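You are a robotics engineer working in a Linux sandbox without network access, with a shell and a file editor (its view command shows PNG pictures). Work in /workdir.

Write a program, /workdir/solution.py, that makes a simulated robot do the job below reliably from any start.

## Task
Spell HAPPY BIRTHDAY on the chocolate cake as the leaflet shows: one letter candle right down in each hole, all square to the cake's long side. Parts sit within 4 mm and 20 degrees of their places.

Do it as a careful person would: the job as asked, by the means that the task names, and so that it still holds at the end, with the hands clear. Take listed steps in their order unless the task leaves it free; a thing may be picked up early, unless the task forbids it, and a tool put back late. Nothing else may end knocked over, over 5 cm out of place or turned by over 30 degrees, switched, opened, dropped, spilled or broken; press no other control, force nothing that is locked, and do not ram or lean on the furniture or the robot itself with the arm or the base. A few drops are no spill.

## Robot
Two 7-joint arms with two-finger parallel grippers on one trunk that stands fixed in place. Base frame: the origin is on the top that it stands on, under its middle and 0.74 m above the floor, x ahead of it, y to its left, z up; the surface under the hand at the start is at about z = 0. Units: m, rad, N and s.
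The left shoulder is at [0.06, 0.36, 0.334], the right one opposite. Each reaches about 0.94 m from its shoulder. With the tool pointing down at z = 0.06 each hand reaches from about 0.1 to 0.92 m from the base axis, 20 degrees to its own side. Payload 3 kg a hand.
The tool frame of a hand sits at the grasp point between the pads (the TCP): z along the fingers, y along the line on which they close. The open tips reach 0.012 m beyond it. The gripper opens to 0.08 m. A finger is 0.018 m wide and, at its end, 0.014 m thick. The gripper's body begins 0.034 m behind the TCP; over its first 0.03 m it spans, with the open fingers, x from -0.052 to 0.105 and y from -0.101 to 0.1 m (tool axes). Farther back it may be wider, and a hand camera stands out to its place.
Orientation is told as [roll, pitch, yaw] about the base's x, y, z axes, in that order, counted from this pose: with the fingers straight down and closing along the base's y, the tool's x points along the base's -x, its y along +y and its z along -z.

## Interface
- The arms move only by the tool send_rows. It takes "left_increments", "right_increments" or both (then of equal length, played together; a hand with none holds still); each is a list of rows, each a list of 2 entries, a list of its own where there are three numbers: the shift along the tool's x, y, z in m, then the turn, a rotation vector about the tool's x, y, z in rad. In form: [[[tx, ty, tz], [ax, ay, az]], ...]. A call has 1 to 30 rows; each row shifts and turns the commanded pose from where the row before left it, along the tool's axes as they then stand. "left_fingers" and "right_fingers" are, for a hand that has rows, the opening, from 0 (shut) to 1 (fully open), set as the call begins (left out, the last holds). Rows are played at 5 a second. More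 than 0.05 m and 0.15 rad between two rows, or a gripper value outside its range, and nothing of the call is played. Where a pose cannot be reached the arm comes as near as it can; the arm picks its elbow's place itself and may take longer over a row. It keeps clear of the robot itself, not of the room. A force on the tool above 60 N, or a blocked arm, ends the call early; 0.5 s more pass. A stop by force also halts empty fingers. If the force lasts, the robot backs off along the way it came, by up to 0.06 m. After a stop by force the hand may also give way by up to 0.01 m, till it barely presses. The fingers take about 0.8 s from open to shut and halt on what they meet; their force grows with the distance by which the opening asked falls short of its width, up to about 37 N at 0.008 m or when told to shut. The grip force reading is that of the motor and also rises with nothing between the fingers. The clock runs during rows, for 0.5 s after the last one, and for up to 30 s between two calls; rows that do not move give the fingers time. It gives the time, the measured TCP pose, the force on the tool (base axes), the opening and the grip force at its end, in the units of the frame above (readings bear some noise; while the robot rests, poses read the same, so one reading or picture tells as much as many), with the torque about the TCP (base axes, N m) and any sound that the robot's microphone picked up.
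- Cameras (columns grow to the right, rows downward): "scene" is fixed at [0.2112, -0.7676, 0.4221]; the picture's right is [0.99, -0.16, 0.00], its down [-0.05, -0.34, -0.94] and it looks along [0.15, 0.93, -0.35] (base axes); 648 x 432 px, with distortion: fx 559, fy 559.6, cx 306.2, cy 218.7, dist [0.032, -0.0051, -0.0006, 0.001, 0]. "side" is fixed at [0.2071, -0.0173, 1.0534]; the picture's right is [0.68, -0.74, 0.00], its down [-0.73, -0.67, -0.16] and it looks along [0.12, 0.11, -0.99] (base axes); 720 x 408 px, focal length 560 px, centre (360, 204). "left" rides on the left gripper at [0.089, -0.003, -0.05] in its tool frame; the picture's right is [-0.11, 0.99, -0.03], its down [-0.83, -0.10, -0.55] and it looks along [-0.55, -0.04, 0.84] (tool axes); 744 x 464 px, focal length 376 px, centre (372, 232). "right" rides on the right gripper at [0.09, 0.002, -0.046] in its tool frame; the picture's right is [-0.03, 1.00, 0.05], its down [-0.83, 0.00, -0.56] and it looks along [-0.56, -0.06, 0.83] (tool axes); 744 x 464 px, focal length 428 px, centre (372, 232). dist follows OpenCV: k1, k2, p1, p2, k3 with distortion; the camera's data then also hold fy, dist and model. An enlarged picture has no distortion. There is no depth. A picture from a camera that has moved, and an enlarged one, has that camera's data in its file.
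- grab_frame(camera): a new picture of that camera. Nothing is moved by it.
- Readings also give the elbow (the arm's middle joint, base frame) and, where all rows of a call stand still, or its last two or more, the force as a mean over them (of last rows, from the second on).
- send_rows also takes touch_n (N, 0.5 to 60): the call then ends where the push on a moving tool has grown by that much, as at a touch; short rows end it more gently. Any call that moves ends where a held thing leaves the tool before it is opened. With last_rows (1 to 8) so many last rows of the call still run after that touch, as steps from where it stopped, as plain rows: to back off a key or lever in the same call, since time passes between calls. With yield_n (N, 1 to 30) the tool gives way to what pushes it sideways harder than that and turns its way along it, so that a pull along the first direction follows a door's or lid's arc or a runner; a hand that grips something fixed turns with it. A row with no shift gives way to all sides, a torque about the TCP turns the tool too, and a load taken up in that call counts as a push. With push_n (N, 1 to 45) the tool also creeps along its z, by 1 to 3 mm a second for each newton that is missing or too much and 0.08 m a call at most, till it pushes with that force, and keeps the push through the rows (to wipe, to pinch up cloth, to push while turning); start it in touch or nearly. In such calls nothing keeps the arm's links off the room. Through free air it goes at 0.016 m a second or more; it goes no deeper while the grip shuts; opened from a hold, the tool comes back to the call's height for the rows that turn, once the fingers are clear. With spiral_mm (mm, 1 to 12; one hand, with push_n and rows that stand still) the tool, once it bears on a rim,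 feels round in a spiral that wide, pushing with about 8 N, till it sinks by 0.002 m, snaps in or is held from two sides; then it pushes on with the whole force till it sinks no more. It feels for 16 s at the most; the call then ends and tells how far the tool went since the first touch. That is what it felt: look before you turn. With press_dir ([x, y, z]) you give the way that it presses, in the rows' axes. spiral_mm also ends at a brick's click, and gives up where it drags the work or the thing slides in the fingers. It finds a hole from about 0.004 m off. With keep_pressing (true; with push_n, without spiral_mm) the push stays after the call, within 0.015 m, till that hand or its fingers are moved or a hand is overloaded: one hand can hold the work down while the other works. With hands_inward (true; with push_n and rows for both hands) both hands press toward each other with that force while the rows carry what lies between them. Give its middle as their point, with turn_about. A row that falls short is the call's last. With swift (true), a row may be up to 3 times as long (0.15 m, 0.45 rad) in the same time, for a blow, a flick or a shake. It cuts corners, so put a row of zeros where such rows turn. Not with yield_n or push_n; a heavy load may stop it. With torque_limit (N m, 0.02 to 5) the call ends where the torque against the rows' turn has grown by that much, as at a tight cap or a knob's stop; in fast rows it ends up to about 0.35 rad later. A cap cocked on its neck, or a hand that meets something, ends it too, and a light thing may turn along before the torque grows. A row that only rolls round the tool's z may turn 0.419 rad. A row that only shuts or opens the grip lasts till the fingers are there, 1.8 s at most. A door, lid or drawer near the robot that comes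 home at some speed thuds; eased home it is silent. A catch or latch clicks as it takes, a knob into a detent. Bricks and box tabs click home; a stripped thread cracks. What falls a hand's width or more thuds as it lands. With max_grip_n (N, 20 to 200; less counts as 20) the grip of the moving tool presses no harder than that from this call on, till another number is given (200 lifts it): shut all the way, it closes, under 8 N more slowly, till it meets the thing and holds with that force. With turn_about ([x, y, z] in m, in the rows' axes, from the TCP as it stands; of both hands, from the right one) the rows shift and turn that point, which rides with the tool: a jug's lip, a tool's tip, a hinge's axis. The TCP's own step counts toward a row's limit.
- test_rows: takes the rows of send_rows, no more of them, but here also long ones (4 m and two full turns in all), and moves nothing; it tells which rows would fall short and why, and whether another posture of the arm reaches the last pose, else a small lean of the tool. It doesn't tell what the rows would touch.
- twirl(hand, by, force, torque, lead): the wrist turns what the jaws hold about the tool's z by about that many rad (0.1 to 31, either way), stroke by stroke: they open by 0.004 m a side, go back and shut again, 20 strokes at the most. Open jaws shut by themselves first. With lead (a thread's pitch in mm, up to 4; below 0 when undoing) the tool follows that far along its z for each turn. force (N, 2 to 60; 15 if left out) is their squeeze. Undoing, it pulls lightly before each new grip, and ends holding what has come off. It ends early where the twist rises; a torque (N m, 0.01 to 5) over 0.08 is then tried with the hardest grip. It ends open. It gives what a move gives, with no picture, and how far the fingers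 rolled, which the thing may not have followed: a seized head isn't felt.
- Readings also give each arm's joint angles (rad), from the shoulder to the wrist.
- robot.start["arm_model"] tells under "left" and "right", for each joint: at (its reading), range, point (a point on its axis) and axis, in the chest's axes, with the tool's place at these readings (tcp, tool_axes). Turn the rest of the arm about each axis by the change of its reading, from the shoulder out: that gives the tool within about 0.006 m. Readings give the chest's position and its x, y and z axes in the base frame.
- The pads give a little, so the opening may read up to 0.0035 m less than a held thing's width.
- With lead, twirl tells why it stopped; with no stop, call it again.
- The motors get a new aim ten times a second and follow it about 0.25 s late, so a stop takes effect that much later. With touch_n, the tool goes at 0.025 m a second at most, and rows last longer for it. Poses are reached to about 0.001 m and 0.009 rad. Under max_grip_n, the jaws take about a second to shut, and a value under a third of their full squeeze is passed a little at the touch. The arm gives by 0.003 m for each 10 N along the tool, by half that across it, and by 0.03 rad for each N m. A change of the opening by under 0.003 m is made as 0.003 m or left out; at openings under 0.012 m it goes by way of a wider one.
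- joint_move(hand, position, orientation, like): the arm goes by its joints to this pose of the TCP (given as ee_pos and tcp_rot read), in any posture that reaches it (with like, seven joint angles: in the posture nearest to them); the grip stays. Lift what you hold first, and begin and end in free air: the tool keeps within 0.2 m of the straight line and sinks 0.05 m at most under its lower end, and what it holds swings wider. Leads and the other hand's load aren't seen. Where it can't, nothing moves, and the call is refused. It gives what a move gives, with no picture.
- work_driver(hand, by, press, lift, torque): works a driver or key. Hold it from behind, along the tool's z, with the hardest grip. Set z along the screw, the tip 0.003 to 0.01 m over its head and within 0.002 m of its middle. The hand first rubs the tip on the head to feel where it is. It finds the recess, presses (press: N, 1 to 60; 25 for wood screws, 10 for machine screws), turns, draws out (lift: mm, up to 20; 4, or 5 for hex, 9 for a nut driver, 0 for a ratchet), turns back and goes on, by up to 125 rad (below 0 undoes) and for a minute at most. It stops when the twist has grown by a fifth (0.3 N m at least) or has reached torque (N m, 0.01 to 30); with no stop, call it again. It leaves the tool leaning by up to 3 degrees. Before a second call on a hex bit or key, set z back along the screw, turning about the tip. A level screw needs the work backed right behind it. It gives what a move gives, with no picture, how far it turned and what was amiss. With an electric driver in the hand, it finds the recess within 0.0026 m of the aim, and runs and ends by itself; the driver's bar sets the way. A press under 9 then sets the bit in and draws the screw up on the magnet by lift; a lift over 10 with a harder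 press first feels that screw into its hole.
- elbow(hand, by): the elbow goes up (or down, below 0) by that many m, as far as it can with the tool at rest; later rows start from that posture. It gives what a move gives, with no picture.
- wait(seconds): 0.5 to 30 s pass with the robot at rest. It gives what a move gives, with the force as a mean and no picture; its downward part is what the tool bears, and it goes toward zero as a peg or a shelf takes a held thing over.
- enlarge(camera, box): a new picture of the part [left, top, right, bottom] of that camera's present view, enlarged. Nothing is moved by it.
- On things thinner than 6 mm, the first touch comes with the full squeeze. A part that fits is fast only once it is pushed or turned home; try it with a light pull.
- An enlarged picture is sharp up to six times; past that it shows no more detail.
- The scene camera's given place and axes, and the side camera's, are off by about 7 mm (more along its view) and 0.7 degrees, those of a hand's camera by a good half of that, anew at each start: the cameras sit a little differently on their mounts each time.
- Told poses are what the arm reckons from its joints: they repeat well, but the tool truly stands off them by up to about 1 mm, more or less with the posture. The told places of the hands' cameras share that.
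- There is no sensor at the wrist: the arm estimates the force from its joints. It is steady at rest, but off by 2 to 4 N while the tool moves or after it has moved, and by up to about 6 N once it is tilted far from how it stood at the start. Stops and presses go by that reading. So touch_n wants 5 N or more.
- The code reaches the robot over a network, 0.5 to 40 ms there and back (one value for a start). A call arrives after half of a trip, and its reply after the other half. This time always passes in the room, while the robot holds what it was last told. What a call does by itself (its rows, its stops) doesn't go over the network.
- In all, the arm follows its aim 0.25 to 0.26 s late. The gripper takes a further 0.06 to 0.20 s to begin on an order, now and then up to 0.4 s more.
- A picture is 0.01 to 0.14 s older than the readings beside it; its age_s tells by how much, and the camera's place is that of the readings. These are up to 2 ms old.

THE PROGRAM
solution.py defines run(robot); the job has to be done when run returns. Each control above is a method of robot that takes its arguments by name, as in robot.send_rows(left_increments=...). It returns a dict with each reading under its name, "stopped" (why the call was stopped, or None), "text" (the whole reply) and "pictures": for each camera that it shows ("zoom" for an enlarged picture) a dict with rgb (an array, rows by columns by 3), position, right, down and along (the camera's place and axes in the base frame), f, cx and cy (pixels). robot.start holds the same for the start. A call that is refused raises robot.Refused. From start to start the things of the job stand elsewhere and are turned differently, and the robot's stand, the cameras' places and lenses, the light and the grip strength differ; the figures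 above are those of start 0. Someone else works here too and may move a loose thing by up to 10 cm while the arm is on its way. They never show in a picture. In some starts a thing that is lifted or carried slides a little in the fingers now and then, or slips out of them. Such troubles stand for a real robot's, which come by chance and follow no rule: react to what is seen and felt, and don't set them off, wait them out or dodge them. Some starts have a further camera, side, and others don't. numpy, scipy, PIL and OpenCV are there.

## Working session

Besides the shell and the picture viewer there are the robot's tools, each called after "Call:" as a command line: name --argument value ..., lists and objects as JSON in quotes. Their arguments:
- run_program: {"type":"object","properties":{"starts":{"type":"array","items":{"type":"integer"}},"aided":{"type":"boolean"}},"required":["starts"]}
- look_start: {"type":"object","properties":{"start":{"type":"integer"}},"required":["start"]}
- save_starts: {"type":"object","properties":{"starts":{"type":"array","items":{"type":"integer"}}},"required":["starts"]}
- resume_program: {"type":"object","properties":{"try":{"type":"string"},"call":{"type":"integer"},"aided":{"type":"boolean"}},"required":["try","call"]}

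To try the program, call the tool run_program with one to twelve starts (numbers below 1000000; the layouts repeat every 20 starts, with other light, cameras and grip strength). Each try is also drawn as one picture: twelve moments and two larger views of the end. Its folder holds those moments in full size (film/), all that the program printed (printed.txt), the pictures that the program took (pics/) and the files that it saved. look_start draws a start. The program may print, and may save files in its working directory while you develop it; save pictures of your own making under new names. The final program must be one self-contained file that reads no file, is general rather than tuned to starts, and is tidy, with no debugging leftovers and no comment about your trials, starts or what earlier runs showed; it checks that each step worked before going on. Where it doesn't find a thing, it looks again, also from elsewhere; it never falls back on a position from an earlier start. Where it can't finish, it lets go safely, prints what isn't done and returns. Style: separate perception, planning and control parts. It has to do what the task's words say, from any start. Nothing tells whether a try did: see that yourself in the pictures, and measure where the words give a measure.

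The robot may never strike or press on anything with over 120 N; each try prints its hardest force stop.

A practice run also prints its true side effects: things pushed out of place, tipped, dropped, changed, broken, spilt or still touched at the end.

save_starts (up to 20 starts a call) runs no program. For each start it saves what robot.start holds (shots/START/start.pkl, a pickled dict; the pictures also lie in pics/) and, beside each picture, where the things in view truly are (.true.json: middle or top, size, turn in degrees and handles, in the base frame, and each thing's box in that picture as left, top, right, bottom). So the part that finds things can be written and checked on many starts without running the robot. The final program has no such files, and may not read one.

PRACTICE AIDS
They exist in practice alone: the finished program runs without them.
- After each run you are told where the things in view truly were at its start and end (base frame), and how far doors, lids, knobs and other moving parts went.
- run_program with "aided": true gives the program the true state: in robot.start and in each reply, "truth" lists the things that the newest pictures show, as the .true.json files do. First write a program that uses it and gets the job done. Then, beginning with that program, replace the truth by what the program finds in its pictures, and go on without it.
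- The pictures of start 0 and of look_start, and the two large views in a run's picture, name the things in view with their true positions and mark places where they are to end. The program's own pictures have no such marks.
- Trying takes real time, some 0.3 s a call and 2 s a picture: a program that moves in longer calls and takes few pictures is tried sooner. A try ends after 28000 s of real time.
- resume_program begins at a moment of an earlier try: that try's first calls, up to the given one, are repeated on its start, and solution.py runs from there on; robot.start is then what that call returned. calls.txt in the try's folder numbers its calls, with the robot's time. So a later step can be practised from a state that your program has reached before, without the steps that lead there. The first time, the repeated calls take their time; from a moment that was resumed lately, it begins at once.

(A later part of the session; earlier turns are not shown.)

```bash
    def overviews(self, hand, attempt):
        """Postures high above the table, from which the hand's half of it and the leaflet show."""
        side, space, sway = SIDE[hand], self.space(hand), (0, 12, -12)[attempt % 3]
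        views = (([0.35, side * 0.22, 0.03], 0, 80), ([0.5, side * 0.03, 0.08], 30, 52), ([0.48, side * 0.03, 0.08], 8, 56))
        found = [self.view_posture(space, hand, self.view_pose(hand, np.array(target), 180 - side * aside + sway, elevation, 0.46))
                 for target, aside, elevation in views]
        return [posture for _, posture in found if posture is not None]

    def views_around(self, hands, target, count, stations, attempt=0):
        """(hand, posture) for views of the target from directions far apart. A station is (elevation, distance)."""
        options = []
        for hand in hands:
            space = self.space(hand)
            for azimuth in np.arange(0, 360, 30) + 10 * attempt:
                for rank, station in enumerate(stations):
                    pose = self.view_pose(hand, target, azimuth, *station)
                    eye = pose(self.eyes.mount(hand).p)
                    if self.scene.leaflet.hides(eye, target + 15 * RING_RIM).any():
                        continue
                    cost, posture = self.view_posture(space, hand, pose)
                    if cost < 2.5:
                        options.append((cost + 0.3 * rank, np.radians(azimuth), hand, posture))
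                        break

        def drawback(chosen):
            alike = [1.5 * np.cos(2 * (a[1] - b[1])) + np.cos(a[1] - b[1]) + 0.3 * (a[2] != b[2]) for a, b in combinations(chosen, 2)]
            return sum(option[0] for option in chosen) + sum(alike)

        chosen = min(combinations(options, min(count, len(options))), key=drawback)
        return sorted((option[2:] for option in chosen), key=lambda view: (view[0], view[1][6]))

    def watch_posture(self, load, hover, top, target):
        """A posture from which the free hand's camera sees both the hovering spike and the target hole."""
        holder, hand = load.hand, OTHER[load.hand]
        chain, candle = self.rig.chain[holder], replace(load.candle, pose=hover @ load.held)
        seated = hover.shifted(target - CAKE_DEPTH * Z - candle.pose.p)
        postures = [chain.inverse(pose, top)[0][0] for pose in (hover, seated, seated.shifted(0.09 * Z))]
        space = self.space(hand, other_postures=np.array([top] + postures))
        things = self.scene.things()
        covers = things + hand_boxes(hover, self.rig.width(holder), self.eyes.mount(holder)) + [candle.box()]
        spike = candle.pose(np.outer([-4, 2, 8, 14, 20], MM * Z))
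        options = []
        for view in product(range(0, 360, 12), (22, 30, 38, 46), (0.26, 0.33, 0.42, 0.52)):
            pose = self.view_pose(hand, spike[2], *view)
            eye = pose(self.eyes.mount(hand).p)
            if hidden(eye, np.vstack([spike, target + RING_RIM]), covers).any() or space.hand_clearance(pose) < 0.04:
                continue
            behind = eye + (spike - eye) * (eye[2] - target[2]) / (eye[2] - spike[:, 2:])
            crowded = (np.linalg.norm(behind[:, None] - self.scene.cake.holes, axis=2).min(1) < 9 * MM) | hidden(eye, behind, things)
            if np.linalg.norm(behind - target, axis=1).min() > 9 * MM:
                end_on = abs(direction(np.radians(view[0]), 0) @ hover.R[:, 0]) ** 3
                options.append((1.5 * crowded.mean() + 2 * end_on + 3 * view[2] + abs(view[1] - 33) / 30
                                + self.tried[hand, view[0] // 36], view[0] // 36, pose))
        best = (np.inf, None, None)
        for drawback, sector, pose in sorted(options, key=lambda option: option[0]):
            if drawback + 0.5 > best[0]:
                break
            cost, posture = space.posture([pose], self.rig.joints(hand), least=0.015)
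            if drawback + cost < best[0]:
                best = (drawback + cost, sector, posture)
        self.tried[hand, best[1]] += 1
        return best[2]

    # ----- transfers

    def descent(self, space, way, rises, near):
        """The way leads from the lowest pose to the foot of a vertical rise, the highest one that can be had."""
        if min(space.hand_clearance(pose) for pose in way) > 0.002:
            for rank, rise in enumerate(rises):
                upward = [way[-1].shifted(height * Z) for height in np.linspace(0, rise, int(rise / 0.045) + 2)[1:]]
                cost, posture = space.posture(way + upward, near)
                if posture is not None:
                    return Descent(cost + rank, posture, way[-1])
        return Descent(np.inf)

    def hover_pose(self, load, seat):
        """The tool's pose when the spike hangs beside its hole, over plain icing, and its camera sees the ring."""
        cake = self.scene.cake
        ring = cake.pose.local(seat.p) * [1, 1, 0]
        poses = [Pose(cake.pose(ring + [aside * MM, -np.sign(ring[1]) * 0.023, 0.011]), seat.R) @ load.held.inv()
                 for aside in (0, 20, -20, 40, -40, 55, -55) if abs(ring[0] + aside * MM) < 0.108 * cake.scale]
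        for pose in poses:
            covers = self.scene.things(load.candle) + [replace(load.candle, pose=pose @ load.held).box()]
            if self.eyes.preview(load.hand, pose, LETTER_THICKNESS).sees(cake.pose(ring) + RING_RIM, covers).all():
                return pose, 0.0
        return poses[0], 0.7

    def placing(self, load, hole, near):
        """The descent to the hover beside the hole, and the candle's pose in the hole."""
        space, options = self.space(load.hand, without=load.candle), []
        for half_turns in range(1 + (load.candle.letter in SYMMETRIC)):
            seat = self.scene.cake.seat(hole) @ Pose(R=turn(half_turns * np.pi * Z))
            hover, drawback = self.hover_pose(load, seat)
            seated = seat @ load.held.inv()
            descent = self.descent(space, [seated, seated.shifted(0.035 * Z), hover], (0.065, 0.045), near)
            options.append((replace(descent, cost=descent.cost + drawback), seat))
        return min(options, key=lambda option: option[0].cost)

    def picking(self, hole):
        """Which candle which hand should take for this hole, and the descent to it."""
        best = (np.inf, None, None, None)
        candles = [candle for candle in self.scene.loose if candle.letter == GREETING[hole]]
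        for tilt in (0, 12, 24):
            for candle, hand, side in product(candles, HANDS, (0, 1)):
                key = (candles.index(candle), hand, side)
                extra = tilt / 30 + 1.5 * self.tried[key]
                if best[0] < extra + 1.2:
                    continue
                tool = straightened(candle) @ face_grip(candle.shape, side, tilt)
                descent = self.descent(self.space(hand, without=candle), [tool], (0.135, 0.09), REST)
                if descent.cost + extra < best[0]:
                    load = Load(hand, candle, face_grip(candle.shape, side, tilt).inv())
                    cost = descent.cost + extra + self.placing(load, hole, descent.posture)[0].cost
                    if cost < best[0]:
                        best = (cost, key, load, descent)
        self.tried[best[1]] += 1
        return best[2:]


E
cat > src/f_control.py <<'E'
# ======================================================================================
# Control
# ======================================================================================

class Rig:
    """The two arms: their readings and their moves."""

    def __init__(self, robot):
        self.robot, self.reading = robot, robot.start
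        chest = Pose(self.reading["chest position"])
        self.chain = {hand: Chain(robot.start["arm_model"][hand], chest) for hand in HANDS}
        self.aim = {hand: self.tool(hand) for hand in HANDS}        # the commanded poses, which rows add to

    def tool(self, hand):
        R = Rotation.from_euler("xyz", self.reading[hand + "_tcp_rot"]).as_matrix() @ TOOL_DOWN
        return Pose(self.reading[hand + "_ee_pos"], R)

    def joints(self, hand):
        return np.array(self.reading[hand + "_joint angles"])

    def width(self, hand):
        return self.reading[hand + "_width"]

    def order(self, control, hand, goal, arguments):
        """Gives an order that should bring the tool to the goal, and checks that it did."""
        try:
            self.reading = control(**arguments)
        except self.robot.Refused as refusal:
            raise Setback(f"the {hand} arm refused a move: {refusal}")
        miss = goal.inv() @ self.tool(hand)
        if self.reading["stopped"] or np.linalg.norm(miss.p) > 4 * MM or np.linalg.norm(rotvec_of(miss.R)) > 0.04:
            self.aim[hand] = self.tool(hand)
            raise Setback(f"the {hand} arm fell short: {self.reading['stopped'] or 'out of reach'}")
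        self.aim[hand] = goal

    def rows_to(self, hand, goal, speed):
        start = self.aim[hand]
        shift, rotation = goal.p - start.p, rotvec_of(start.R.T @ goal.R)
        count = int(np.clip(np.ceil(max(5 * np.linalg.norm(shift) / speed, np.linalg.norm(rotation) / 0.06)), 1, 30))
        return {hand + "_increments": [[((start.R @ turn(rotation * k / count)).T @ shift / count).tolist(),
                                        (rotation / count).tolist()] for k in range(count)]}

    def can_reach(self, hand, goal):
        return "every row is in reach" in self.robot.test_rows(**self.rows_to(hand, goal, 0.06))["text"]

    def line(self, hand, goal, speed=0.08, **options):
        self.order(self.robot.send_rows, hand, goal, {**self.rows_to(hand, goal, speed), **options})

    def fingers(self, hand, opening, **options):
        rest = {hand + "_increments": [[[0, 0, 0], [0, 0, 0]]] * 4, hand + "_fingers": opening / 0.08}
        self.order(self.robot.send_rows, hand, self.aim[hand], {**rest, **options})

    def hop(self, hand, posture):
        goal = self.chain[hand].pose(posture)
        angles = Rotation.from_matrix(goal.R @ TOOL_DOWN).as_euler("xyz")
        self.order(self.robot.joint_move, hand, goal,
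                   dict(hand=hand, position=goal.p.tolist(), orientation=angles.tolist(), like=posture.tolist()))

    def follow(self, hand, path):
        """Goes along a path of postures in short hops; gives up, with False, where the arm strays from it."""
        stages = []
        for a, b in zip(path, path[1:]):
            hops = int(np.abs((b - a) * [1, 1, 1, 1, 0.6, 0.8, 0.4]).max() / 0.7) + 1
            stages += list(np.linspace(a, b, hops + 1)[1:])
        for posture in stages:
            self.hop(hand, posture)
            if posture is not stages[-1] and np.abs(self.joints(hand) - posture).max() > 0.3:
                return False
        return True


class Eyes:
    """The two hand cameras."""

    def __init__(self, rig):
        self.rig = rig
        self.lens = {hand: rig.robot.start["pictures"][hand] for hand in HANDS}
        self.told_mount = {hand: rig.tool(hand).inv() @ told_camera(self.lens[hand]) for hand in HANDS}
        self.correction = {hand: Pose() for hand in HANDS}

    def mount(self, hand):
        return self.told_mount[hand] @ self.correction[hand]

    def preview(self, hand, tool, opening):
        """The geometry of the picture that the camera would take with the tool at this pose."""
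        lens = self.lens[hand]
        return Picture(lens["rgb"], tool @ self.mount(hand), lens["f"], np.array([lens["cx"], lens["cy"]]) - 0.5, hand,
                       hand_boxes(tool, opening, self.mount(hand))[:-2])

    def look(self, hand, backgrounds=(), at=None):
        """A new picture, enlarged to just hold the given points."""
        rig, other = self.rig, OTHER[hand]
        whole = self.preview(hand, rig.tool(hand), rig.width(hand))
        size = np.array(whole.rgb.shape[1::-1])
        pixels = np.array([(0, 0), size]) if at is None else whole.project(at).clip(0, size)
        half = size * max((np.ptp(pixels, axis=0) / size).max(), 1 / 6) / 2
        if half[0] > 0.45 * size[0]:
            shot = rig.robot.grab_frame(camera=hand)["pictures"][hand]
        else:
            middle = np.clip((pixels.min(0) + pixels.max(0)) / 2, half, size - half)
            shot = rig.robot.enlarge(camera=hand, box=np.r_[middle - half, middle + half].tolist())["pictures"]["zoom"]
        return Picture(shot["rgb"], told_camera(shot) @ self.correction[hand], shot["f"],
                       np.array([shot["cx"], shot["cy"]]) - 0.5, hand,
                       whole.blinds + hand_boxes(rig.tool(other), rig.width(other), self.mount(other)),
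                       colour_cast(shot["rgb"], [GREY, *backgrounds]))


E
cat > src/g_job.py <<'E'
# ======================================================================================
# The job
# ======================================================================================

def around(points, reach):
    return (np.reshape(points, (-1, 1, 3)) + reach * np.vstack([np.eye(3), -np.eye(3)])).reshape(-1, 3)


class Job:
    ATTEMPTS = 6        # for each letter

    def __init__(self, robot):
        self.rig = Rig(robot)
        self.eyes = Eyes(self.rig)
        self.scene = Scene()
        self.planner = Planner(self.rig, self.eyes, self.scene)
        self.load = None
        self.calibrated = False
        self.surveys = 0

    # ----- getting about

    def travel(self, hand, posture):
        for _ in range(6):
            path = self.planner.route(hand, posture, self.load)
            if path is None:
                break
            if self.rig.follow(hand, path):
                return
        raise Setback(f"the {hand} arm found no clear way")

    def rest(self, hand):
        if np.linalg.norm(self.rig.tool(hand).p - self.rig.chain[hand].pose(REST).p) > 0.01:
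            self.travel(hand, REST)

    def go_alone(self, hand, posture):
        self.rest(OTHER[hand])
        self.travel(hand, posture)

    def rise(self, hand, height):
        """Straight up to this height, or as near to it as the arm can."""
        aim = self.rig.aim[hand]
        for share in (1, 0.7, 0.45, 0.25):
            goal = aim.shifted(share * (height - aim.p[2]) * Z)
            if height > aim.p[2] and self.rig.can_reach(hand, goal):
                return self.rig.line(hand, goal)

    def look(self, hand, at=None):
        return self.eyes.look(hand, self.scene.backgrounds if self.scene.stands else (), at)

    def look_around(self, views, at):
        pictures = []
        for hand, posture in views:
            self.go_alone(hand, posture)
            pictures.append(self.look(hand, at))
        return pictures

    # ----- taking stock

    def take_stock(self):
        """Finds the cake, the leaflet, the stands and the candles that are still to be set."""
        scene, attempt = self.scene, self.surveys
        self.surveys += 1
        overviews = self.look_around([(hand, q) for hand in HANDS for q in self.planner.overviews(hand, attempt)], None)
        overviews = self.survey_cake(overviews, attempt)
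        covers = [scene.leaflet, scene.cake.box()]
        scene.stands, wood = find_stands(overviews, scene.cake, covers)
        if not scene.placed:
            scene.wood, scene.chocolate = wood, chocolate_tint(overviews, scene.cake)
        self.survey_candles(covers, attempt)

    def fit_cake(self, pictures, tolerance):
        """Fits the cake, and at first the cameras' mounts too; gives the pictures with their cameras put right."""
        scene = self.scene
        scene.cake, shifts = adjust_cake(pictures, scene.cake, scene.empty_holes, tolerance, not self.calibrated)
        for hole, candle in scene.placed.items():
            candle.pose = scene.cake.seat(hole)
        for hand in HANDS:
            self.eyes.correction[hand] = self.eyes.correction[hand] @ shifts[hand]
        return [picture.remounted(shifts[picture.hand]) for picture in pictures]

    def survey_cake(self, overviews, attempt):
        scene = self.scene
        centre, scales = WORK_CENTRE, np.arange(0.86, 1.13, 0.02)
        if self.calibrated:
            centre, scales = np.array([*WORK_CENTRE[:2], scene.cake.pose.p[2]]), [scene.cake.scale]
        score, cake = max((find_cake(picture, centre, scales, scene.empty_holes) for picture in overviews),
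                          key=lambda entry: entry[0], default=(0, None))
        if score < 1.3:
            raise Setback("the cake was not found")
        scene.cake = cake
        overviews = self.fit_cake(overviews, 14 * MM)
        self.survey_leaflet(overviews)
        if not self.calibrated:
            stations = ((62, 0.26), (70, 0.32))
            views = [view for hand in HANDS[::-1] for view in self.planner.views_around([hand], cake.pose.p, 3, stations, attempt)]
            overviews = self.fit_cake(overviews + self.look_around(views, None), 10 * MM)[:len(overviews)]
            self.survey_leaflet(overviews)
            self.calibrated = True
        return overviews

    def survey_leaflet(self, overviews):
        leaflet = find_leaflet(stereo_points(overviews), self.scene.cake)
        if not leaflet:
            raise Setback("the leaflet was not found")
        self.scene.leaflet = leaflet

    def survey_candles(self, covers, attempt):
        scene, scale, sightings = self.scene, self.scene.cake.scale, []
        for stand in scene.stands:
            middle = stand.pose.p + 0.03 * Z
            views = self.planner.views_around(HANDS, middle, 3, ((58, 0.3), (58, 0.4), (45, 0.5)), attempt)
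            corners = middle + (np.array(list(product((-1, 1), repeat=3))) * stand.half) @ stand.pose.R.T
            pictures = self.look_around(views, corners)
            sightings += [(*spot, pictures) for spot in find_spots(pictures, stand, scale, scene.wood, covers)]
        letters = [GREETING[hole] for hole in scene.empty_holes]
        if self.load:
            letters.remove(self.load.candle.letter)
        scene.loose = read_spots(sightings, letters, scene.colours, scale, scene.backgrounds, covers)
        if len(scene.loose) == len(GREETING):
            scene.colours = {candle.letter: candle.colour for candle in scene.loose}

    # ----- handling a candle

    def fetch(self, hole):
        """Takes a candle for this hole out of its stand."""
        rig, scene = self.rig, self.scene
        load, descent = self.planner.picking(hole)
        if not load:
            raise Setback(f"no {GREETING[hole]} was found within reach")
        hand, candle = load.hand, load.candle
        self.go_alone(hand, descent.posture)
        top = rig.aim[hand]
        if not rig.can_reach(hand, descent.bottom):
            raise Setback(f"the {hand} arm can't get down to the {candle.letter}")
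        for height in (0.032, 0):
            picture = self.look(hand, around(candle.middle, 0.04))
            fit = relocate(candle, [picture], scene.backgrounds, scene.things(candle), (5 * MM, 5 * MM, 0), (0,),
                           (0.005, 0.005, 0.0003, 0.005, 0.005, 0.1))
            if fit.support < 0.4:
                raise Setback(f"the {candle.letter} is no longer where it was")
            candle.pose = fit.pose
            rig.line(hand, (straightened(candle) @ load.held.inv()).shifted(height * Z))
        rig.fingers(hand, 0, max_grip_n=GRIP_FORCE)
        if abs(rig.width(hand) - 2 * candle.shape.half_thickness) > 3 * MM:
            rig.fingers(hand, FACE_OPENING)
            raise Setback(f"the fingers didn't close on the {candle.letter}")
        self.load = load
        scene.loose.remove(candle)
        rig.line(hand, rig.aim[hand].shifted(0.028 * Z), speed=0.025)
        rig.line(hand, top)

    def look_at_hole(self, hand, hole, also):
        """A picture of the hole and these points, with its camera set by the rings that it shows."""
        scene, cake = self.scene, self.scene.cake
        target = cake.holes[hole]
        picture = self.look(hand, np.vstack([around(target, 0.03), also]))
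        covers = scene.things()
        if self.load:
            covers.append(self.carried().box(2 * MM))
        expected = [number for number in scene.empty_holes if np.linalg.norm(cake.holes[number] - target) < 0.07
                    and picture.sees(cake.holes[number] + 1.3 * RING_RIM, covers).all()]
        pixels, numbers = match_rings(picture, cake, scene.empty_holes, target, 0.08, 3.5 * MM)
        if len(numbers) < len(expected) / 2 or not border_in_place(picture, cake, covers):
            raise Setback("the cake is no longer where it was")
        return registered(picture, cake.holes[numbers], pixels, target)

    def carried(self):
        return replace(self.load.candle, pose=self.rig.tool(self.load.hand) @ self.load.held)

    def measure_load(self, hole):
        """Measures, with both cameras, how the candle sits in the fingers."""
        load, tool, candle = self.load, self.rig.tool(self.load.hand), self.carried()
        for reach, slide, pivot in ((0.03, 6 * MM, 0.2), (0.06, 14 * MM, 1.0)):
            pictures = [self.look_at_hole(hand, hole, around([candle.pose.p, candle.middle], reach)) for hand in HANDS]
            fit = locate_held(candle, tool, pictures, self.scene.backgrounds, self.scene.things(), slide, pivot)
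            if min(fit.spike_support) > 0.5:
                load.held = tool.inv() @ fit.pose
                return
        raise Setback(f"the spike of the {candle.letter} doesn't show clearly")

    def plant(self, hole):
        """Sets the carried candle in its hole."""
        rig, scene, load = self.rig, self.scene, self.load
        hand, ring = load.hand, scene.cake.holes[hole]
        descent, seat = self.planner.placing(load, hole, rig.joints(hand))
        if descent.posture is None:
            raise Setback(f"the {hand} arm can't reach the hole for the {load.candle.letter}")
        self.go_alone(hand, descent.posture)
        top = rig.aim[hand]
        watch = self.planner.watch_posture(load, descent.bottom, rig.joints(hand), ring)
        if watch is None:
            raise Setback("the free hand has no view of the spike")
        self.travel(OTHER[hand], watch)
        self.look_at_hole(hand, hole, around(ring, 0.2))
        rig.line(hand, descent.bottom)
        self.measure_load(hole)
        self.insert(seat, ring[2] - seat.p[2])
        rig.line(hand, Pose([*rig.aim[hand].p[:2], top.p[2]], rig.aim[hand].R))
        candle = replace(load.candle, pose=seat)
        pictures = [self.look(camera, around(candle.middle, 0.045)) for camera in HANDS]
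        if not self.is_seated(candle, hole, pictures):
            raise Setback(f"the {candle.letter} doesn't sit right")
        scene.placed[hole] = candle

    def insert(self, seat, depth):
        """Leads the spike into the hole and lets go just short of the bottom, so as not to press on it."""
        rig, hand, held = self.rig, self.load.hand, self.load.held
        rig.line(hand, seat.shifted((depth + 8 * MM) * Z) @ held.inv(), speed=0.04)
        for height, speed in ((depth + 2.5 * MM, 0.015), (depth - 6 * MM, 0.006), (3 * MM, 0.015)):
            place = seat.p + height * Z - rig.tool(hand).R @ held.p
            rig.line(hand, Pose(place, rig.aim[hand].R), speed, touch_n=5)
        rig.fingers(hand, FACE_OPENING)
        self.load = None

    def is_seated(self, candle, hole, pictures):
        fit = relocate(candle, pictures, self.scene.backgrounds, self.scene.things(candle), (3 * MM, 3 * MM, 8 * MM),
                       range(-30, 31, 10), (0.003, 0.003, 0.01, 0.04, 0.04, 0.5))
        off = candle.pose.inv() @ fit.pose
        return fit.support > 0.4 and abs(off.p[2]) < 2.5 * MM and np.linalg.norm(rotvec_of(off.R)) < np.radians(12)

    # ----- the whole

    def get_clear(self):
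        """After a setback: checks what the hands still hold, and raises them."""
        if self.load and self.rig.width(self.load.hand) < 2 * MM:
            self.load = None
        for hand in HANDS:
            if not (self.load and self.load.hand == hand):
                self.rig.fingers(hand, FACE_OPENING)
            self.rise(hand, 0.2 if self.scene.leaflet else 0.36)

    def set_letter(self, hole):
        self.planner.tried.clear()
        for attempt in range(self.ATTEMPTS):
            try:
                if attempt or not self.surveys:
                    self.get_clear()
                    self.take_stock()
                if not self.load:
                    self.fetch(hole)
                self.plant(hole)
                return True
            except Setback as setback:
                print(f"Letter {hole + 1} ({GREETING[hole]}): {setback}")
        return False

    def run(self):
        for hole in range(len(GREETING)):
            if not self.set_letter(hole):
                break
        for hand in HANDS:
            self.rest(hand)
        print("Not set:", [GREETING[hole] for hole in self.scene.empty_holes])


GRIP_FORCE = 20


def run(robot):
    Job(robot).run()
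E
sed -i 's/^from dataclasses/from collections import Counter\nfrom dataclasses/' src/a_head.py
cat > tmp/devtail.py <<'E'


import time, pickle, traceback, functools
np.set_printoptions(suppress=True, linewidth=200, precision=3)
LOG=open('log.txt','w'); T0=time.time(); JOB=[None]; TRUTH={}; NCALL=[0]; NDUMP=[0]
def log(*a): print('%4d %5.0f %4.0f/%4.0f'%(NCALL[0],JOB[0].rig.reading['t'] if JOB[0] else 0,time.process_time(),time.time()-T0),*a,file=LOG,flush=True)
class Spy:
    def __init__(s,r): s._r=r; s.start=r.start; s.Refused=r.Refused
    def __getattr__(s,n):
        f=getattr(s._r,n)
        def g(**k):
            NCALL[0]+=1; r=f(**k); j=JOB[0]
            if r.get('truth'): TRUTH['now']=r['truth']
            snd=[l for l in r.get('text','').split('\n') if 'sound' in l or 'heard' in l]
            if snd or r.get('stopped'): log('   !!',n,r.get('stopped'),snd)
            if n=='joint_move':
                dq=np.abs(np.subtract(r[k['hand']+'_joint angles'],k['like'])).max()
                if dq>0.3: log('   stray',k['hand'],np.array(k['like']),r[k['hand']+'_joint angles'])
            if j and j.load and n in('send_rows','joint_move'):
                h=j.load.hand
                if k.get('hand')==h or h+'_increments' in k:
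                    T=Pose(r[h+'_ee_pos'],Rotation.from_euler('xyz',r[h+'_tcp_rot']).as_matrix()@TOOL_DOWN)
                    ts=[t for t in r.get('truth',[]) if t['name'][:8]=='letter '+j.load.candle.letter.lower() and np.linalg.norm(t['centre']-T.p)<0.05]
                    if VERBOSE or 'touch_n' in k: log('     ',n[:5],T.p,r[h+'_width'],r[h+'_ft_force'],[((T.local(t['centre'])*1000).round(1),t['tilt']) for t in ts])
            return r
        return g
def truth_err(c,pose):
    m=pose(Z*c.shape.length/2); ts=[t for t in TRUTH.get('now',[]) if t['name'][:8]=='letter '+c.letter.lower()]
    if not ts: return ''
    t=min(ts,key=lambda t:np.linalg.norm(t['centre']-m)); return f"true err {((m-t['centre'])*1000).round(1)} tilt {t['tilt']} yaw {t['yaw']}"
def freeze(x):
    if isinstance(x,np.ndarray) and x.ndim==3 and x.dtype==np.uint8: return ('@jpg',cv2.imencode('.jpg',x,[cv2.IMWRITE_JPEG_QUALITY,97,cv2.IMWRITE_JPEG_SAMPLING_FACTOR,cv2.IMWRITE_JPEG_SAMPLING_FACTOR_444])[1])
    if isinstance(x,Shape): return ('@shape',x.letter,x.scale)
    if isinstance(x,(list,tuple)): return type(x)(freeze(v) for v in x)
    if isinstance(x,dict): return {k:freeze(v) for k,v in x.items()}
    if type(x).__name__ in('Pose','Box','Picture','Candle','Cake','Scene','Load','Fit','Descent','Socket'): return ('@obj',type(x).__name__,freeze(x.__dict__))
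    return x
def dump(name,args):
    f=f'd{NCALL[0]:04d}_{name}.pkl'; pickle.dump(freeze(args),open(f,'wb')); return f
def wrap(owner,name,after):
    f=owner[name] if isinstance(owner,dict) else getattr(owner,name)
    @functools.wraps(f)
    def g(*a,**k):
        r=f(*a,**k); after(r,*a); return r
    if isinstance(owner,dict): owner[name]=g
    else: setattr(owner,name,g)
def fitlog(name):
    def after(r,c,*a):
        o=c.pose.inv()@r.pose
        log(' ',name,c.letter,'sup %.2f'%r.support,np.round(r.spike_support,2),'tip',(o.p*1000).round(1),'mid',((o(c.shape.middle)-c.shape.middle)*1000).round(1),'rot',np.degrees(rotvec_of(o.R)).round(1),truth_err(c,r.pose)); dump(name,(c,*a))
    return after
G=globals()
wrap(G,'relocate',fitlog('relocate')); wrap(G,'locate_held',fitlog('locate_held'))
wrap(G,'find_cake',lambda r,*a:log('  find_cake %.2f'%r[0],r[1] and r[1].pose.p))
wrap(G,'adjust_cake',lambda r,*a:log('  cake',r[0].pose.p*1000,np.degrees(rotvec_of(r[0].pose.R))[2].round(1),round(r[0].scale,4),[(s.p*1000).round(1) for s in r[1].values()]))
wrap(G,'find_leaflet',lambda r,*a:log('  leaflet',r and (r.pose.p,r.half)))
wrap(G,'find_stands',lambda r,*a:(log('  stands',[(b.pose.p,b.half) for b in r[0]],r[1]),dump('find_stands',a)))
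wrap(G,'read_spots',lambda r,*a:(log('  candles',len(r),'of',len(a[1]),' '.join(f'{c.letter}{(c.pose.p[:2]*1000).round()}' for c in r)),dump('read_spots',([(t,c,[id(p) for p in P]) for t,c,P in a[0]],{id(p):p for s in a[0] for p in s[2]},*a[1:],JOB[0].scene))))
wrap(Planner,'picking',lambda r,p,hole:log('PICK',hole,GREETING[hole],r[0] and (r[0].hand,r[0].candle.pose.p,'tilt',np.degrees(angle_between(r[0].held.R[:,2],-Z)).round(),round(r[1].cost,2),r[1].posture)))
wrap(Planner,'watch_posture',lambda r,p,load,hover,top,*a:log('  top',top,'watch',r,r is not None and (p.rig.chain[OTHER[load.hand]].pose(r)(p.eyes.mount(OTHER[load.hand]).p)-(hover@load.held).p)@p.scene.cake.pose.R))
wrap(Planner,'views_around',lambda r,p,h,t,*a:log('  views',[(h,(p.rig.chain[h].pose(q)(p.eyes.mount(h).p)-t).round(2)) for h,q in r]))
_init=Setback.__init__
def _sb(s,*a): _init(s,*a); log('SETBACK',*a,[JOB[0].rig.joints(h) for h in HANDS]); dump('setback',(JOB[0].scene,JOB[0].load,JOB[0].eyes.correction,{k:v for k,v in JOB[0].rig.reading.items() if k!='pictures'},LAST[-2:]))
Setback.__init__=_sb
LAST=[]
wrap(Eyes,'look',lambda r,*a:(LAST.append(r),len(LAST)>2 and LAST.pop(0)))
VERBOSE=True
def run(robot):
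    JOB[0]=Job(Spy(robot))
    try: JOB[0].run()
    except Exception: log(traceback.format_exc()); raise
    finally: dump('end',JOB[0].scene); log('END')
E
cat > build.sh <<'E'
#!/bin/bash
cd /workdir
cat src/*.py > solution.py
[ "$1" = dev ] && cat tmp/devtail.py >> solution.py
python -c "import ast;ast.parse(open('/workdir/solution.py').read())"; wc -l solution.py
E
chmod +x build.sh; sed -i 's/ATTEMPTS = 6 /ATTEMPTS = 2 /' src/g_job.py; ./build.sh dev; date
```

```text
1698 solution.py
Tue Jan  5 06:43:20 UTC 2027
```

Call:
run_program --starts '[0]' --aided true

```text
start 0: the program ran to its end; ended at 288 s after 174 calls; force stops 0; side effects: candle a12 is still touched; picture: runs/017_start0/film.png
truly, at the start (base frame, m): chocolate sheet cake middle [0.383, 0.068, 0.037], turned -81.0 degrees; letter h candle middle [0.397, -0.239, 0.038], turned -90.0 degrees; letter a candle middle [0.412, 0.288, 0.038], turned -88.0 degrees; letter p candle middle [0.323, -0.245, 0.038], turned -94.0 degrees; letter p candle middle [0.337, 0.288, 0.038], turned -89.0 degrees; letter y candle middle [0.412, 0.407, 0.038], turned -102.0 degrees; letter b candle middle [0.26, 0.288, 0.038], turned -85.0 degrees; letter i candle middle [0.405, -0.297, 0.038], turned -70.0 degrees; letter r candle middle [0.24, -0.193, 0.038], turned -87.0 degrees; letter t candle middle [0.413, 0.348, 0.038], turned -95.0 degrees; letter h candle middle [0.336, 0.407, 0.038], turned -92.0 degrees; letter d candle middle [0.39, -0.176, 0.038], turned -73.0 degrees; letter a candle middle [0.315, -0.185, 0.038], turned -64.0 degrees; letter y candle middle [0.337, 0.346, 0.038], turned -81.0 degrees; large candle stand middle [0.337, 0.348, 0.013], turned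 -90.0 degrees; birthday greeting leaflet middle [0.609, 0.072, 0.133], turned -84.0 degrees
truly, at the end (base frame, m): chocolate sheet cake middle [0.397, 0.071, 0.037], turned -84.0 degrees; letter h candle middle [0.423, 0.134, 0.074], turned -85.0 degrees; letter a candle middle [0.412, 0.288, 0.038], turned -88.0 degrees; letter p candle middle [0.323, -0.245, 0.038], turned -94.0 degrees; letter p candle middle [0.337, 0.288, 0.038], turned -89.0 degrees; letter y candle middle [0.412, 0.407, 0.038], turned -102.0 degrees; letter b candle middle [0.26, 0.288, 0.038], turned -85.0 degrees; letter i candle middle [0.405, -0.297, 0.038], turned -70.0 degrees; letter r candle middle [0.24, -0.192, 0.038], turned -87.0 degrees; letter t candle middle [0.413, 0.348, 0.038], turned -95.0 degrees; letter h candle middle [0.336, 0.407, 0.038], turned -92.0 degrees; letter d candle middle [0.391, -0.176, 0.038], turned -73.0 degrees; letter a candle middle [0.428, 0.359, 0.623], turned 0.0 degrees; letter y candle middle [0.337, 0.346, 0.038], turned -81.0 degrees
Letter 2 (A): the left arm fell short: stopped in row 6 (left hand): the force on the tool changed by as much as was asked; the commanded pose now lies on the row's line, as far along as the tool got
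Letter 2 (A): the left arm fell short: stopped in row 6 (left hand): the force on the tool changed by as much as was asked; the commanded pose now lies on the row's line, as far along as the tool got
Not set: ['A', 'P', 'P', 'Y', 'B', 'I', 'R', 'T', 'H', 'D', 'A', 'Y']
```

```bash
cd /workdir; d=$(ls -d runs/* | tail -1); wc -l $d/log.txt; cut -c1-230 $d/log.txt | head -70
```

```text
93 runs/017_start0/log.txt
  20    21    2/  16   find_cake 1.94 [0.382 0.069 0.065]
  20    21    3/  18   find_cake 1.89 [0.384 0.07  0.065]
  20    21    5/  19   find_cake 1.94 [0.384 0.07  0.065]
  20    21    6/  20   find_cake 1.48 [0.386 0.074 0.065]
  20    21    7/  22   find_cake 1.90 [0.384 0.074 0.065]
  20    21    8/  23   find_cake 1.93 [0.385 0.071 0.065]
  20    21    9/  23   cake [381.912  67.3    67.961] -81.5 1.0102 [array([-0.6,  3.7,  0. ]), array([ 0.9, -2.2,  1.8])]
  20    21   10/  24   leaflet (array([0.596, 0.073, 0.132]), array([0.219, 0.158, 0.011]))
  20    21   10/  24   views [('right', array([0.11, 0.06, 0.23])), ('right', array([-0.  , -0.12,  0.23])), ('right', array([-0.11,  0.06,  0.23]))]
  20    21   10/  24   views [('left', array([ 0.11, -0.06,  0.23])), ('left', array([-0.  ,  0.12,  0.23])), ('left', array([-0.11, -0.06,  0.23]))]
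  40    62   10/  50   cake [383.197  68.24   67.838] -81.4 1.014 [array([ 2.6, -0.8, -0.2]), array([-1.3, -0.1, -0.6])]
  40    62   11/  51   leaflet (array([0.596, 0.071, 0.131]), array([0.221, 0.158, 0.011]))
  40    62   12/  52   stands [(array([0.336, 0.345, 0.013]), array([0.101, 0.114, 0.013])), (array([ 0.314, -0.247,  0.013]), array([0.096, 0.101, 0.013]))] [ 0.216 -0.289]
  40    62   12/  52   views [('left', array([ 0.16, -0.  ,  0.25])), ('left', array([-0.11,  0.18,  0.34])), ('right', array([-0.08, -0.14,  0.25]))]
  52    83   13/  66   views [('left', array([ 0.  , -0.16,  0.25])), ('left', array([0.14, 0.08, 0.25])), ('left', array([-0.14,  0.08,  0.25]))]
  64   102   24/  89   candles 13 of 13 Y[412. 409.] A[412. 286.] Y[336. 348.] T[412. 348.] P[336. 286.] H[336. 409.] B[259. 287.] A[ 316. -185.] R[ 239. -193.] P[ 323. -246.] I[ 405. -298.] H[ 398. -237.] D[ 391. -177.]
  64   102   25/  90 PICK 0 H ('right', array([ 0.398, -0.237,  0.007]), 'tilt', np.float64(0.0), np.float64(0.56), array([ 0.342, -0.332,  0.006,  2.831,  0.003,  0.643, -1.232]))
  70   122   25/ 102   relocate H sup 0.91 [] tip [0.1 0.4 0.1] mid [0.1 0.4 0.1] rot [-0.   0.  -0.2] true err [-0.2  0.4  0.4] tilt 3 yaw -90.0
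  72   124   25/ 104   relocate H sup 0.88 [] tip [ 0.4 -0.3  0.1] mid [ 0.4 -0.4  0.1] rot [ 0. -0.  0.] true err [0.1 0.8 0.5] tilt 3 yaw -90.0
  75   127   25/ 109       send_ [ 0.397 -0.238  0.088] 0.0092 [-1.5, -0.6, -1.7] [(array([ 1.4,  0. , 22.4]), 3)]
  76   129   25/ 112       send_ [ 0.398 -0.238  0.196] 0.0092 [-0.4, 0.2, 0.2] [(array([ 1.7, -0.4, 22.6]), 3)]
  77   131   25/ 115       joint [ 0.436 -0.066  0.211] 0.0092 [-2.0, 0.2, 0.3] [(array([ 1.9, -0.1, 22.8]), 3)]
  78   133   25/ 119       joint [0.383 0.13  0.198] 0.0092 [-1.5, -0.8, 1.1] [(array([ 1.1, -0.5, 22.7]), 3)]
  78   135   25/ 119   top [ 0.937  0.283  0.051  2.065 -0.021  0.796 -0.723] watch [-0.01   0.614  0.786  1.352 -0.332  1.67  -2.687] [0.178 0.279 0.267]
  82   141   25/ 135       send_ [0.384 0.129 0.132] 0.0092 [-0.8, -0.9, 1.4] [(array([ 1.5, -0.3, 22.4]), 3)]
  84   143   26/ 136   locate_held H sup 0.86 [0.91 0.86] tip [ 0.3 -0.6 -0.6] mid [-1.5 -0.2 -0.6] rot [-0.6 -2.2  1.5] true err [-0.1  0.6  0.4] tilt 3 yaw -81.0
  85   143   26/ 140       send_ [0.406 0.135 0.129] 0.0092 [-1.7, 0.6, 1.3] [(array([ 1.6,  0.1, 22.2]), 1)]
  86   145   26/ 141       send_ [0.406 0.136 0.124] 0.0092 [-1.3, -0.1, 1.8] [(array([ 1.7,  0.1, 22.7]), 1)]
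  87   146   26/ 145       send_ [0.406 0.135 0.115] 0.0092 [-1.1, -0.4, 1.2] [(array([ 0.8, -0. , 22. ]), 1)]
  88   148   26/ 147       send_ [0.406 0.135 0.099] 0.0092 [-1.0, -0.5, 2.6] [(array([ 1.2, -0.3, 22.4]), 1)]
  89   150   26/ 149       send_ [0.406 0.135 0.099] 0.0261 [-1.1, -0.5, 2.7] [(array([ 2.2, -1.2, 25.4]), 3)]
  92   154   26/ 151   relocate H sup 0.91 [] tip [0.8 0.8 0.6] mid [-0.7 -1.6  0.5] rot [ 2.9 -1.8 -1.3] true err [0.  1.2 0.6] tilt 3 yaw -83.0
  92   154   27/ 152 PICK 1 A ('left', array([ 0.316, -0.185,  0.007]), 'tilt', np.float64(0.0), np.float64(0.52), array([ 0.881,  0.335,  0.263,  2.007, -0.118,  0.813,  0.095]))
 100   168   28/ 161   relocate A sup 0.91 [] tip [ 0.  -0.6  0. ] mid [ 0.  -0.5  0. ] rot [-0.1 -0.   1.4] true err [0.7 1.3 0.6] tilt 3 yaw -64.0
 102   170   28/ 163   relocate A sup 0.87 [] tip [-0.9 -0.2  0.1] mid [-0.9 -0.2  0.1] rot [-0.1 -0.   0.6] true err [1.3 0.6 0.7] tilt 3 yaw -64.0
 105   173   28/ 168       send_ [ 0.316 -0.185  0.088] 0.0092 [0.1, 0.8, -0.2] [(array([ 0.7,  0. , 22.3]), 4)]
 106   174   28/ 171       send_ [ 0.316 -0.184  0.196] 0.0092 [0.5, 0.7, -0.9] [(array([ 0.6, -1. , 22.2]), 4)]
 107   176   28/ 175       joint [0.394 0.06  0.197] 0.0092 [1.3, 0.2, 1.4] [(array([ 0.2,  0.3, 23. ]), 4)]
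 107   179   28/ 176   top [ 0.661 -0.075  0.072  2.552  0.005  0.661 -0.689] watch [-0.537  0.454  1.188  1.944 -0.152  1.177 -1.842] [0.183 0.185 0.211]
 111   183   29/ 187       send_ [0.394 0.06  0.132] 0.0092 [-0.6, 0.8, 1.6] [(array([ 0.1,  0.2, 22.8]), 4)]
 113   185   29/ 189   locate_held A sup 0.88 [0.85 0.67] tip [-0.7  0.2 -0.5] mid [ 2.2  0.  -0.6] rot [ 0.2  3.5 -0.4] true err [-0.5  1.1  0.8] tilt 4 yaw -81.0
 114   185   29/ 192       send_ [0.411 0.101 0.129] 0.0092 [0.1, -0.9, 0.6] [(array([-0. ,  0.1, 22.2]), 0)]
 115   187   29/ 193       send_ [0.411 0.101 0.123] 0.0092 [0.5, 0.5, 2.3] [(array([ 0.1,  0.3, 22.5]), 0)]
 116   188   29/ 196       send_ [0.411 0.101 0.115] 0.0092 [0.4, 3.6, 3.0] [(array([ 0.1, -0.5, 22.3]), 0)]
 117   190   29/ 200    !! send_rows stopped in row 6 (left hand): the force on the tool changed by as much as was asked; the commanded pose now lies on the row's line, as far along as the tool got []
 117   190   29/ 200       send_ [0.411 0.1   0.101] 0.0092 [0.5, 1.4, 0.8] [(array([ 0.3, -0.1, 22.6]), 0)]
 117   192   29/ 200 SETBACK the left arm fell short: stopped in row 6 (left hand): the force on the tool changed by as much as was asked; the commanded pose now lies on the row's line, as far along as the tool got [array([ 0.682,
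 119   192   29/ 203       send_ [0.411 0.1   0.2  ] 0.0092 [0.6, 0.5, -0.3] [(array([ 0.4, -0.3, 22.3]), 1)]
 123   200   29/ 215       joint [0.394 0.171 0.3  ] 0.0092 [1.0, 0.6, 0.4] [(array([ 0.6,  0.3, 23.1]), 9)]
 124   201   29/ 217       joint [0.328 0.225 0.402] 0.0092 [0.8, 1.1, 0.2] [(array([ 0.4, -0.5, 22.4]), 20)]
 126   203   29/ 220       joint [0.319 0.098 0.398] 0.0092 [1.5, 1.9, 0.2] [(array([ 1.1, -0.2, 23.2]), 8)]
 128   204   29/ 223       joint [0.31  0.027 0.411] 0.0092 [0.6, 1.1, 0.2] [(array([ 0.4, -0.4, 22.6]), 4)]
 130   206   29/ 226       joint [0.422 0.179 0.532] 0.0092 [0.3, -0.2, 1.0] [(array([ 1. , -0. , 22.9]), 13)]
 131   207   29/ 229       joint [0.419 0.36  0.646] 0.0092 [1.6, -0.1, 0.5] [(array([ 0.8, -0.1, 22.9]), 22)]
 137   213   30/ 238   find_cake 1.94 [0.383 0.069 0.068]
 137   213   30/ 238   find_cake 1.92 [0.384 0.068 0.068]
 137   213   31/ 239   find_cake 1.94 [0.383 0.068 0.068]
 137   213   32/ 239   find_cake 1.61 [0.384 0.07  0.068]
 137   213   32/ 240   find_cake 1.94 [0.383 0.068 0.068]
 137   213   33/ 241   find_cake 1.94 [0.382 0.068 0.068]
 137   213   33/ 241   cake [383.247  68.318  67.838] -81.4 1.014 [array([0., 0., 0.]), array([0., 0., 0.])]
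 137   213   34/ 241   leaflet (array([0.597, 0.065, 0.132]), array([0.211, 0.158, 0.011]))
 137   213   35/ 242   stands [(array([0.338, 0.342, 0.013]), array([0.104, 0.113, 0.013])), (array([ 0.322, -0.241,  0.013]), array([0.103, 0.093, 0.013]))] [ 0.211 -0.287]
 137   213   35/ 243   views [('left', array([0.16, 0.03, 0.25])), ('left', array([-0.14,  0.16,  0.34])), ('left', array([-0.07, -0.2 ,  0.34]))]
 140   222   35/ 257       joint [0.468 0.35  0.443] 0.0092 [1.4, 1.9, 1.4] [(array([ 0.4,  0.4, 22.6]), 11)]
 141   224   35/ 261       joint [0.412 0.345 0.245] 0.0092 [0.6, 0.9, 2.7] [(array([ 0.7, -0.4, 22.6]), 2)]
 143   227   35/ 265       joint [0.341 0.398 0.317] 0.0092 [1.0, -0.5, -0.1] [(array([ 0.7, -0.2, 22.9]), 0)]
 144   229   35/ 269       joint [0.264 0.445 0.329] 0.0092 [1.7, 0.6, 1.6] [(array([ 0.3,  0.3, 22.2]), 2)]
 146   231   35/ 273       joint [0.281 0.34  0.355] 0.0092 [-0.2, 2.0, 1.2] [(array([ 0.8, -0.5, 22.6]), 4)]
 147   234   35/ 276       joint [0.286 0.226 0.329] 0.0092 [0.8, 2.9, 1.2] [(array([ 1.2, -0.3, 22.8]), 2)]
```

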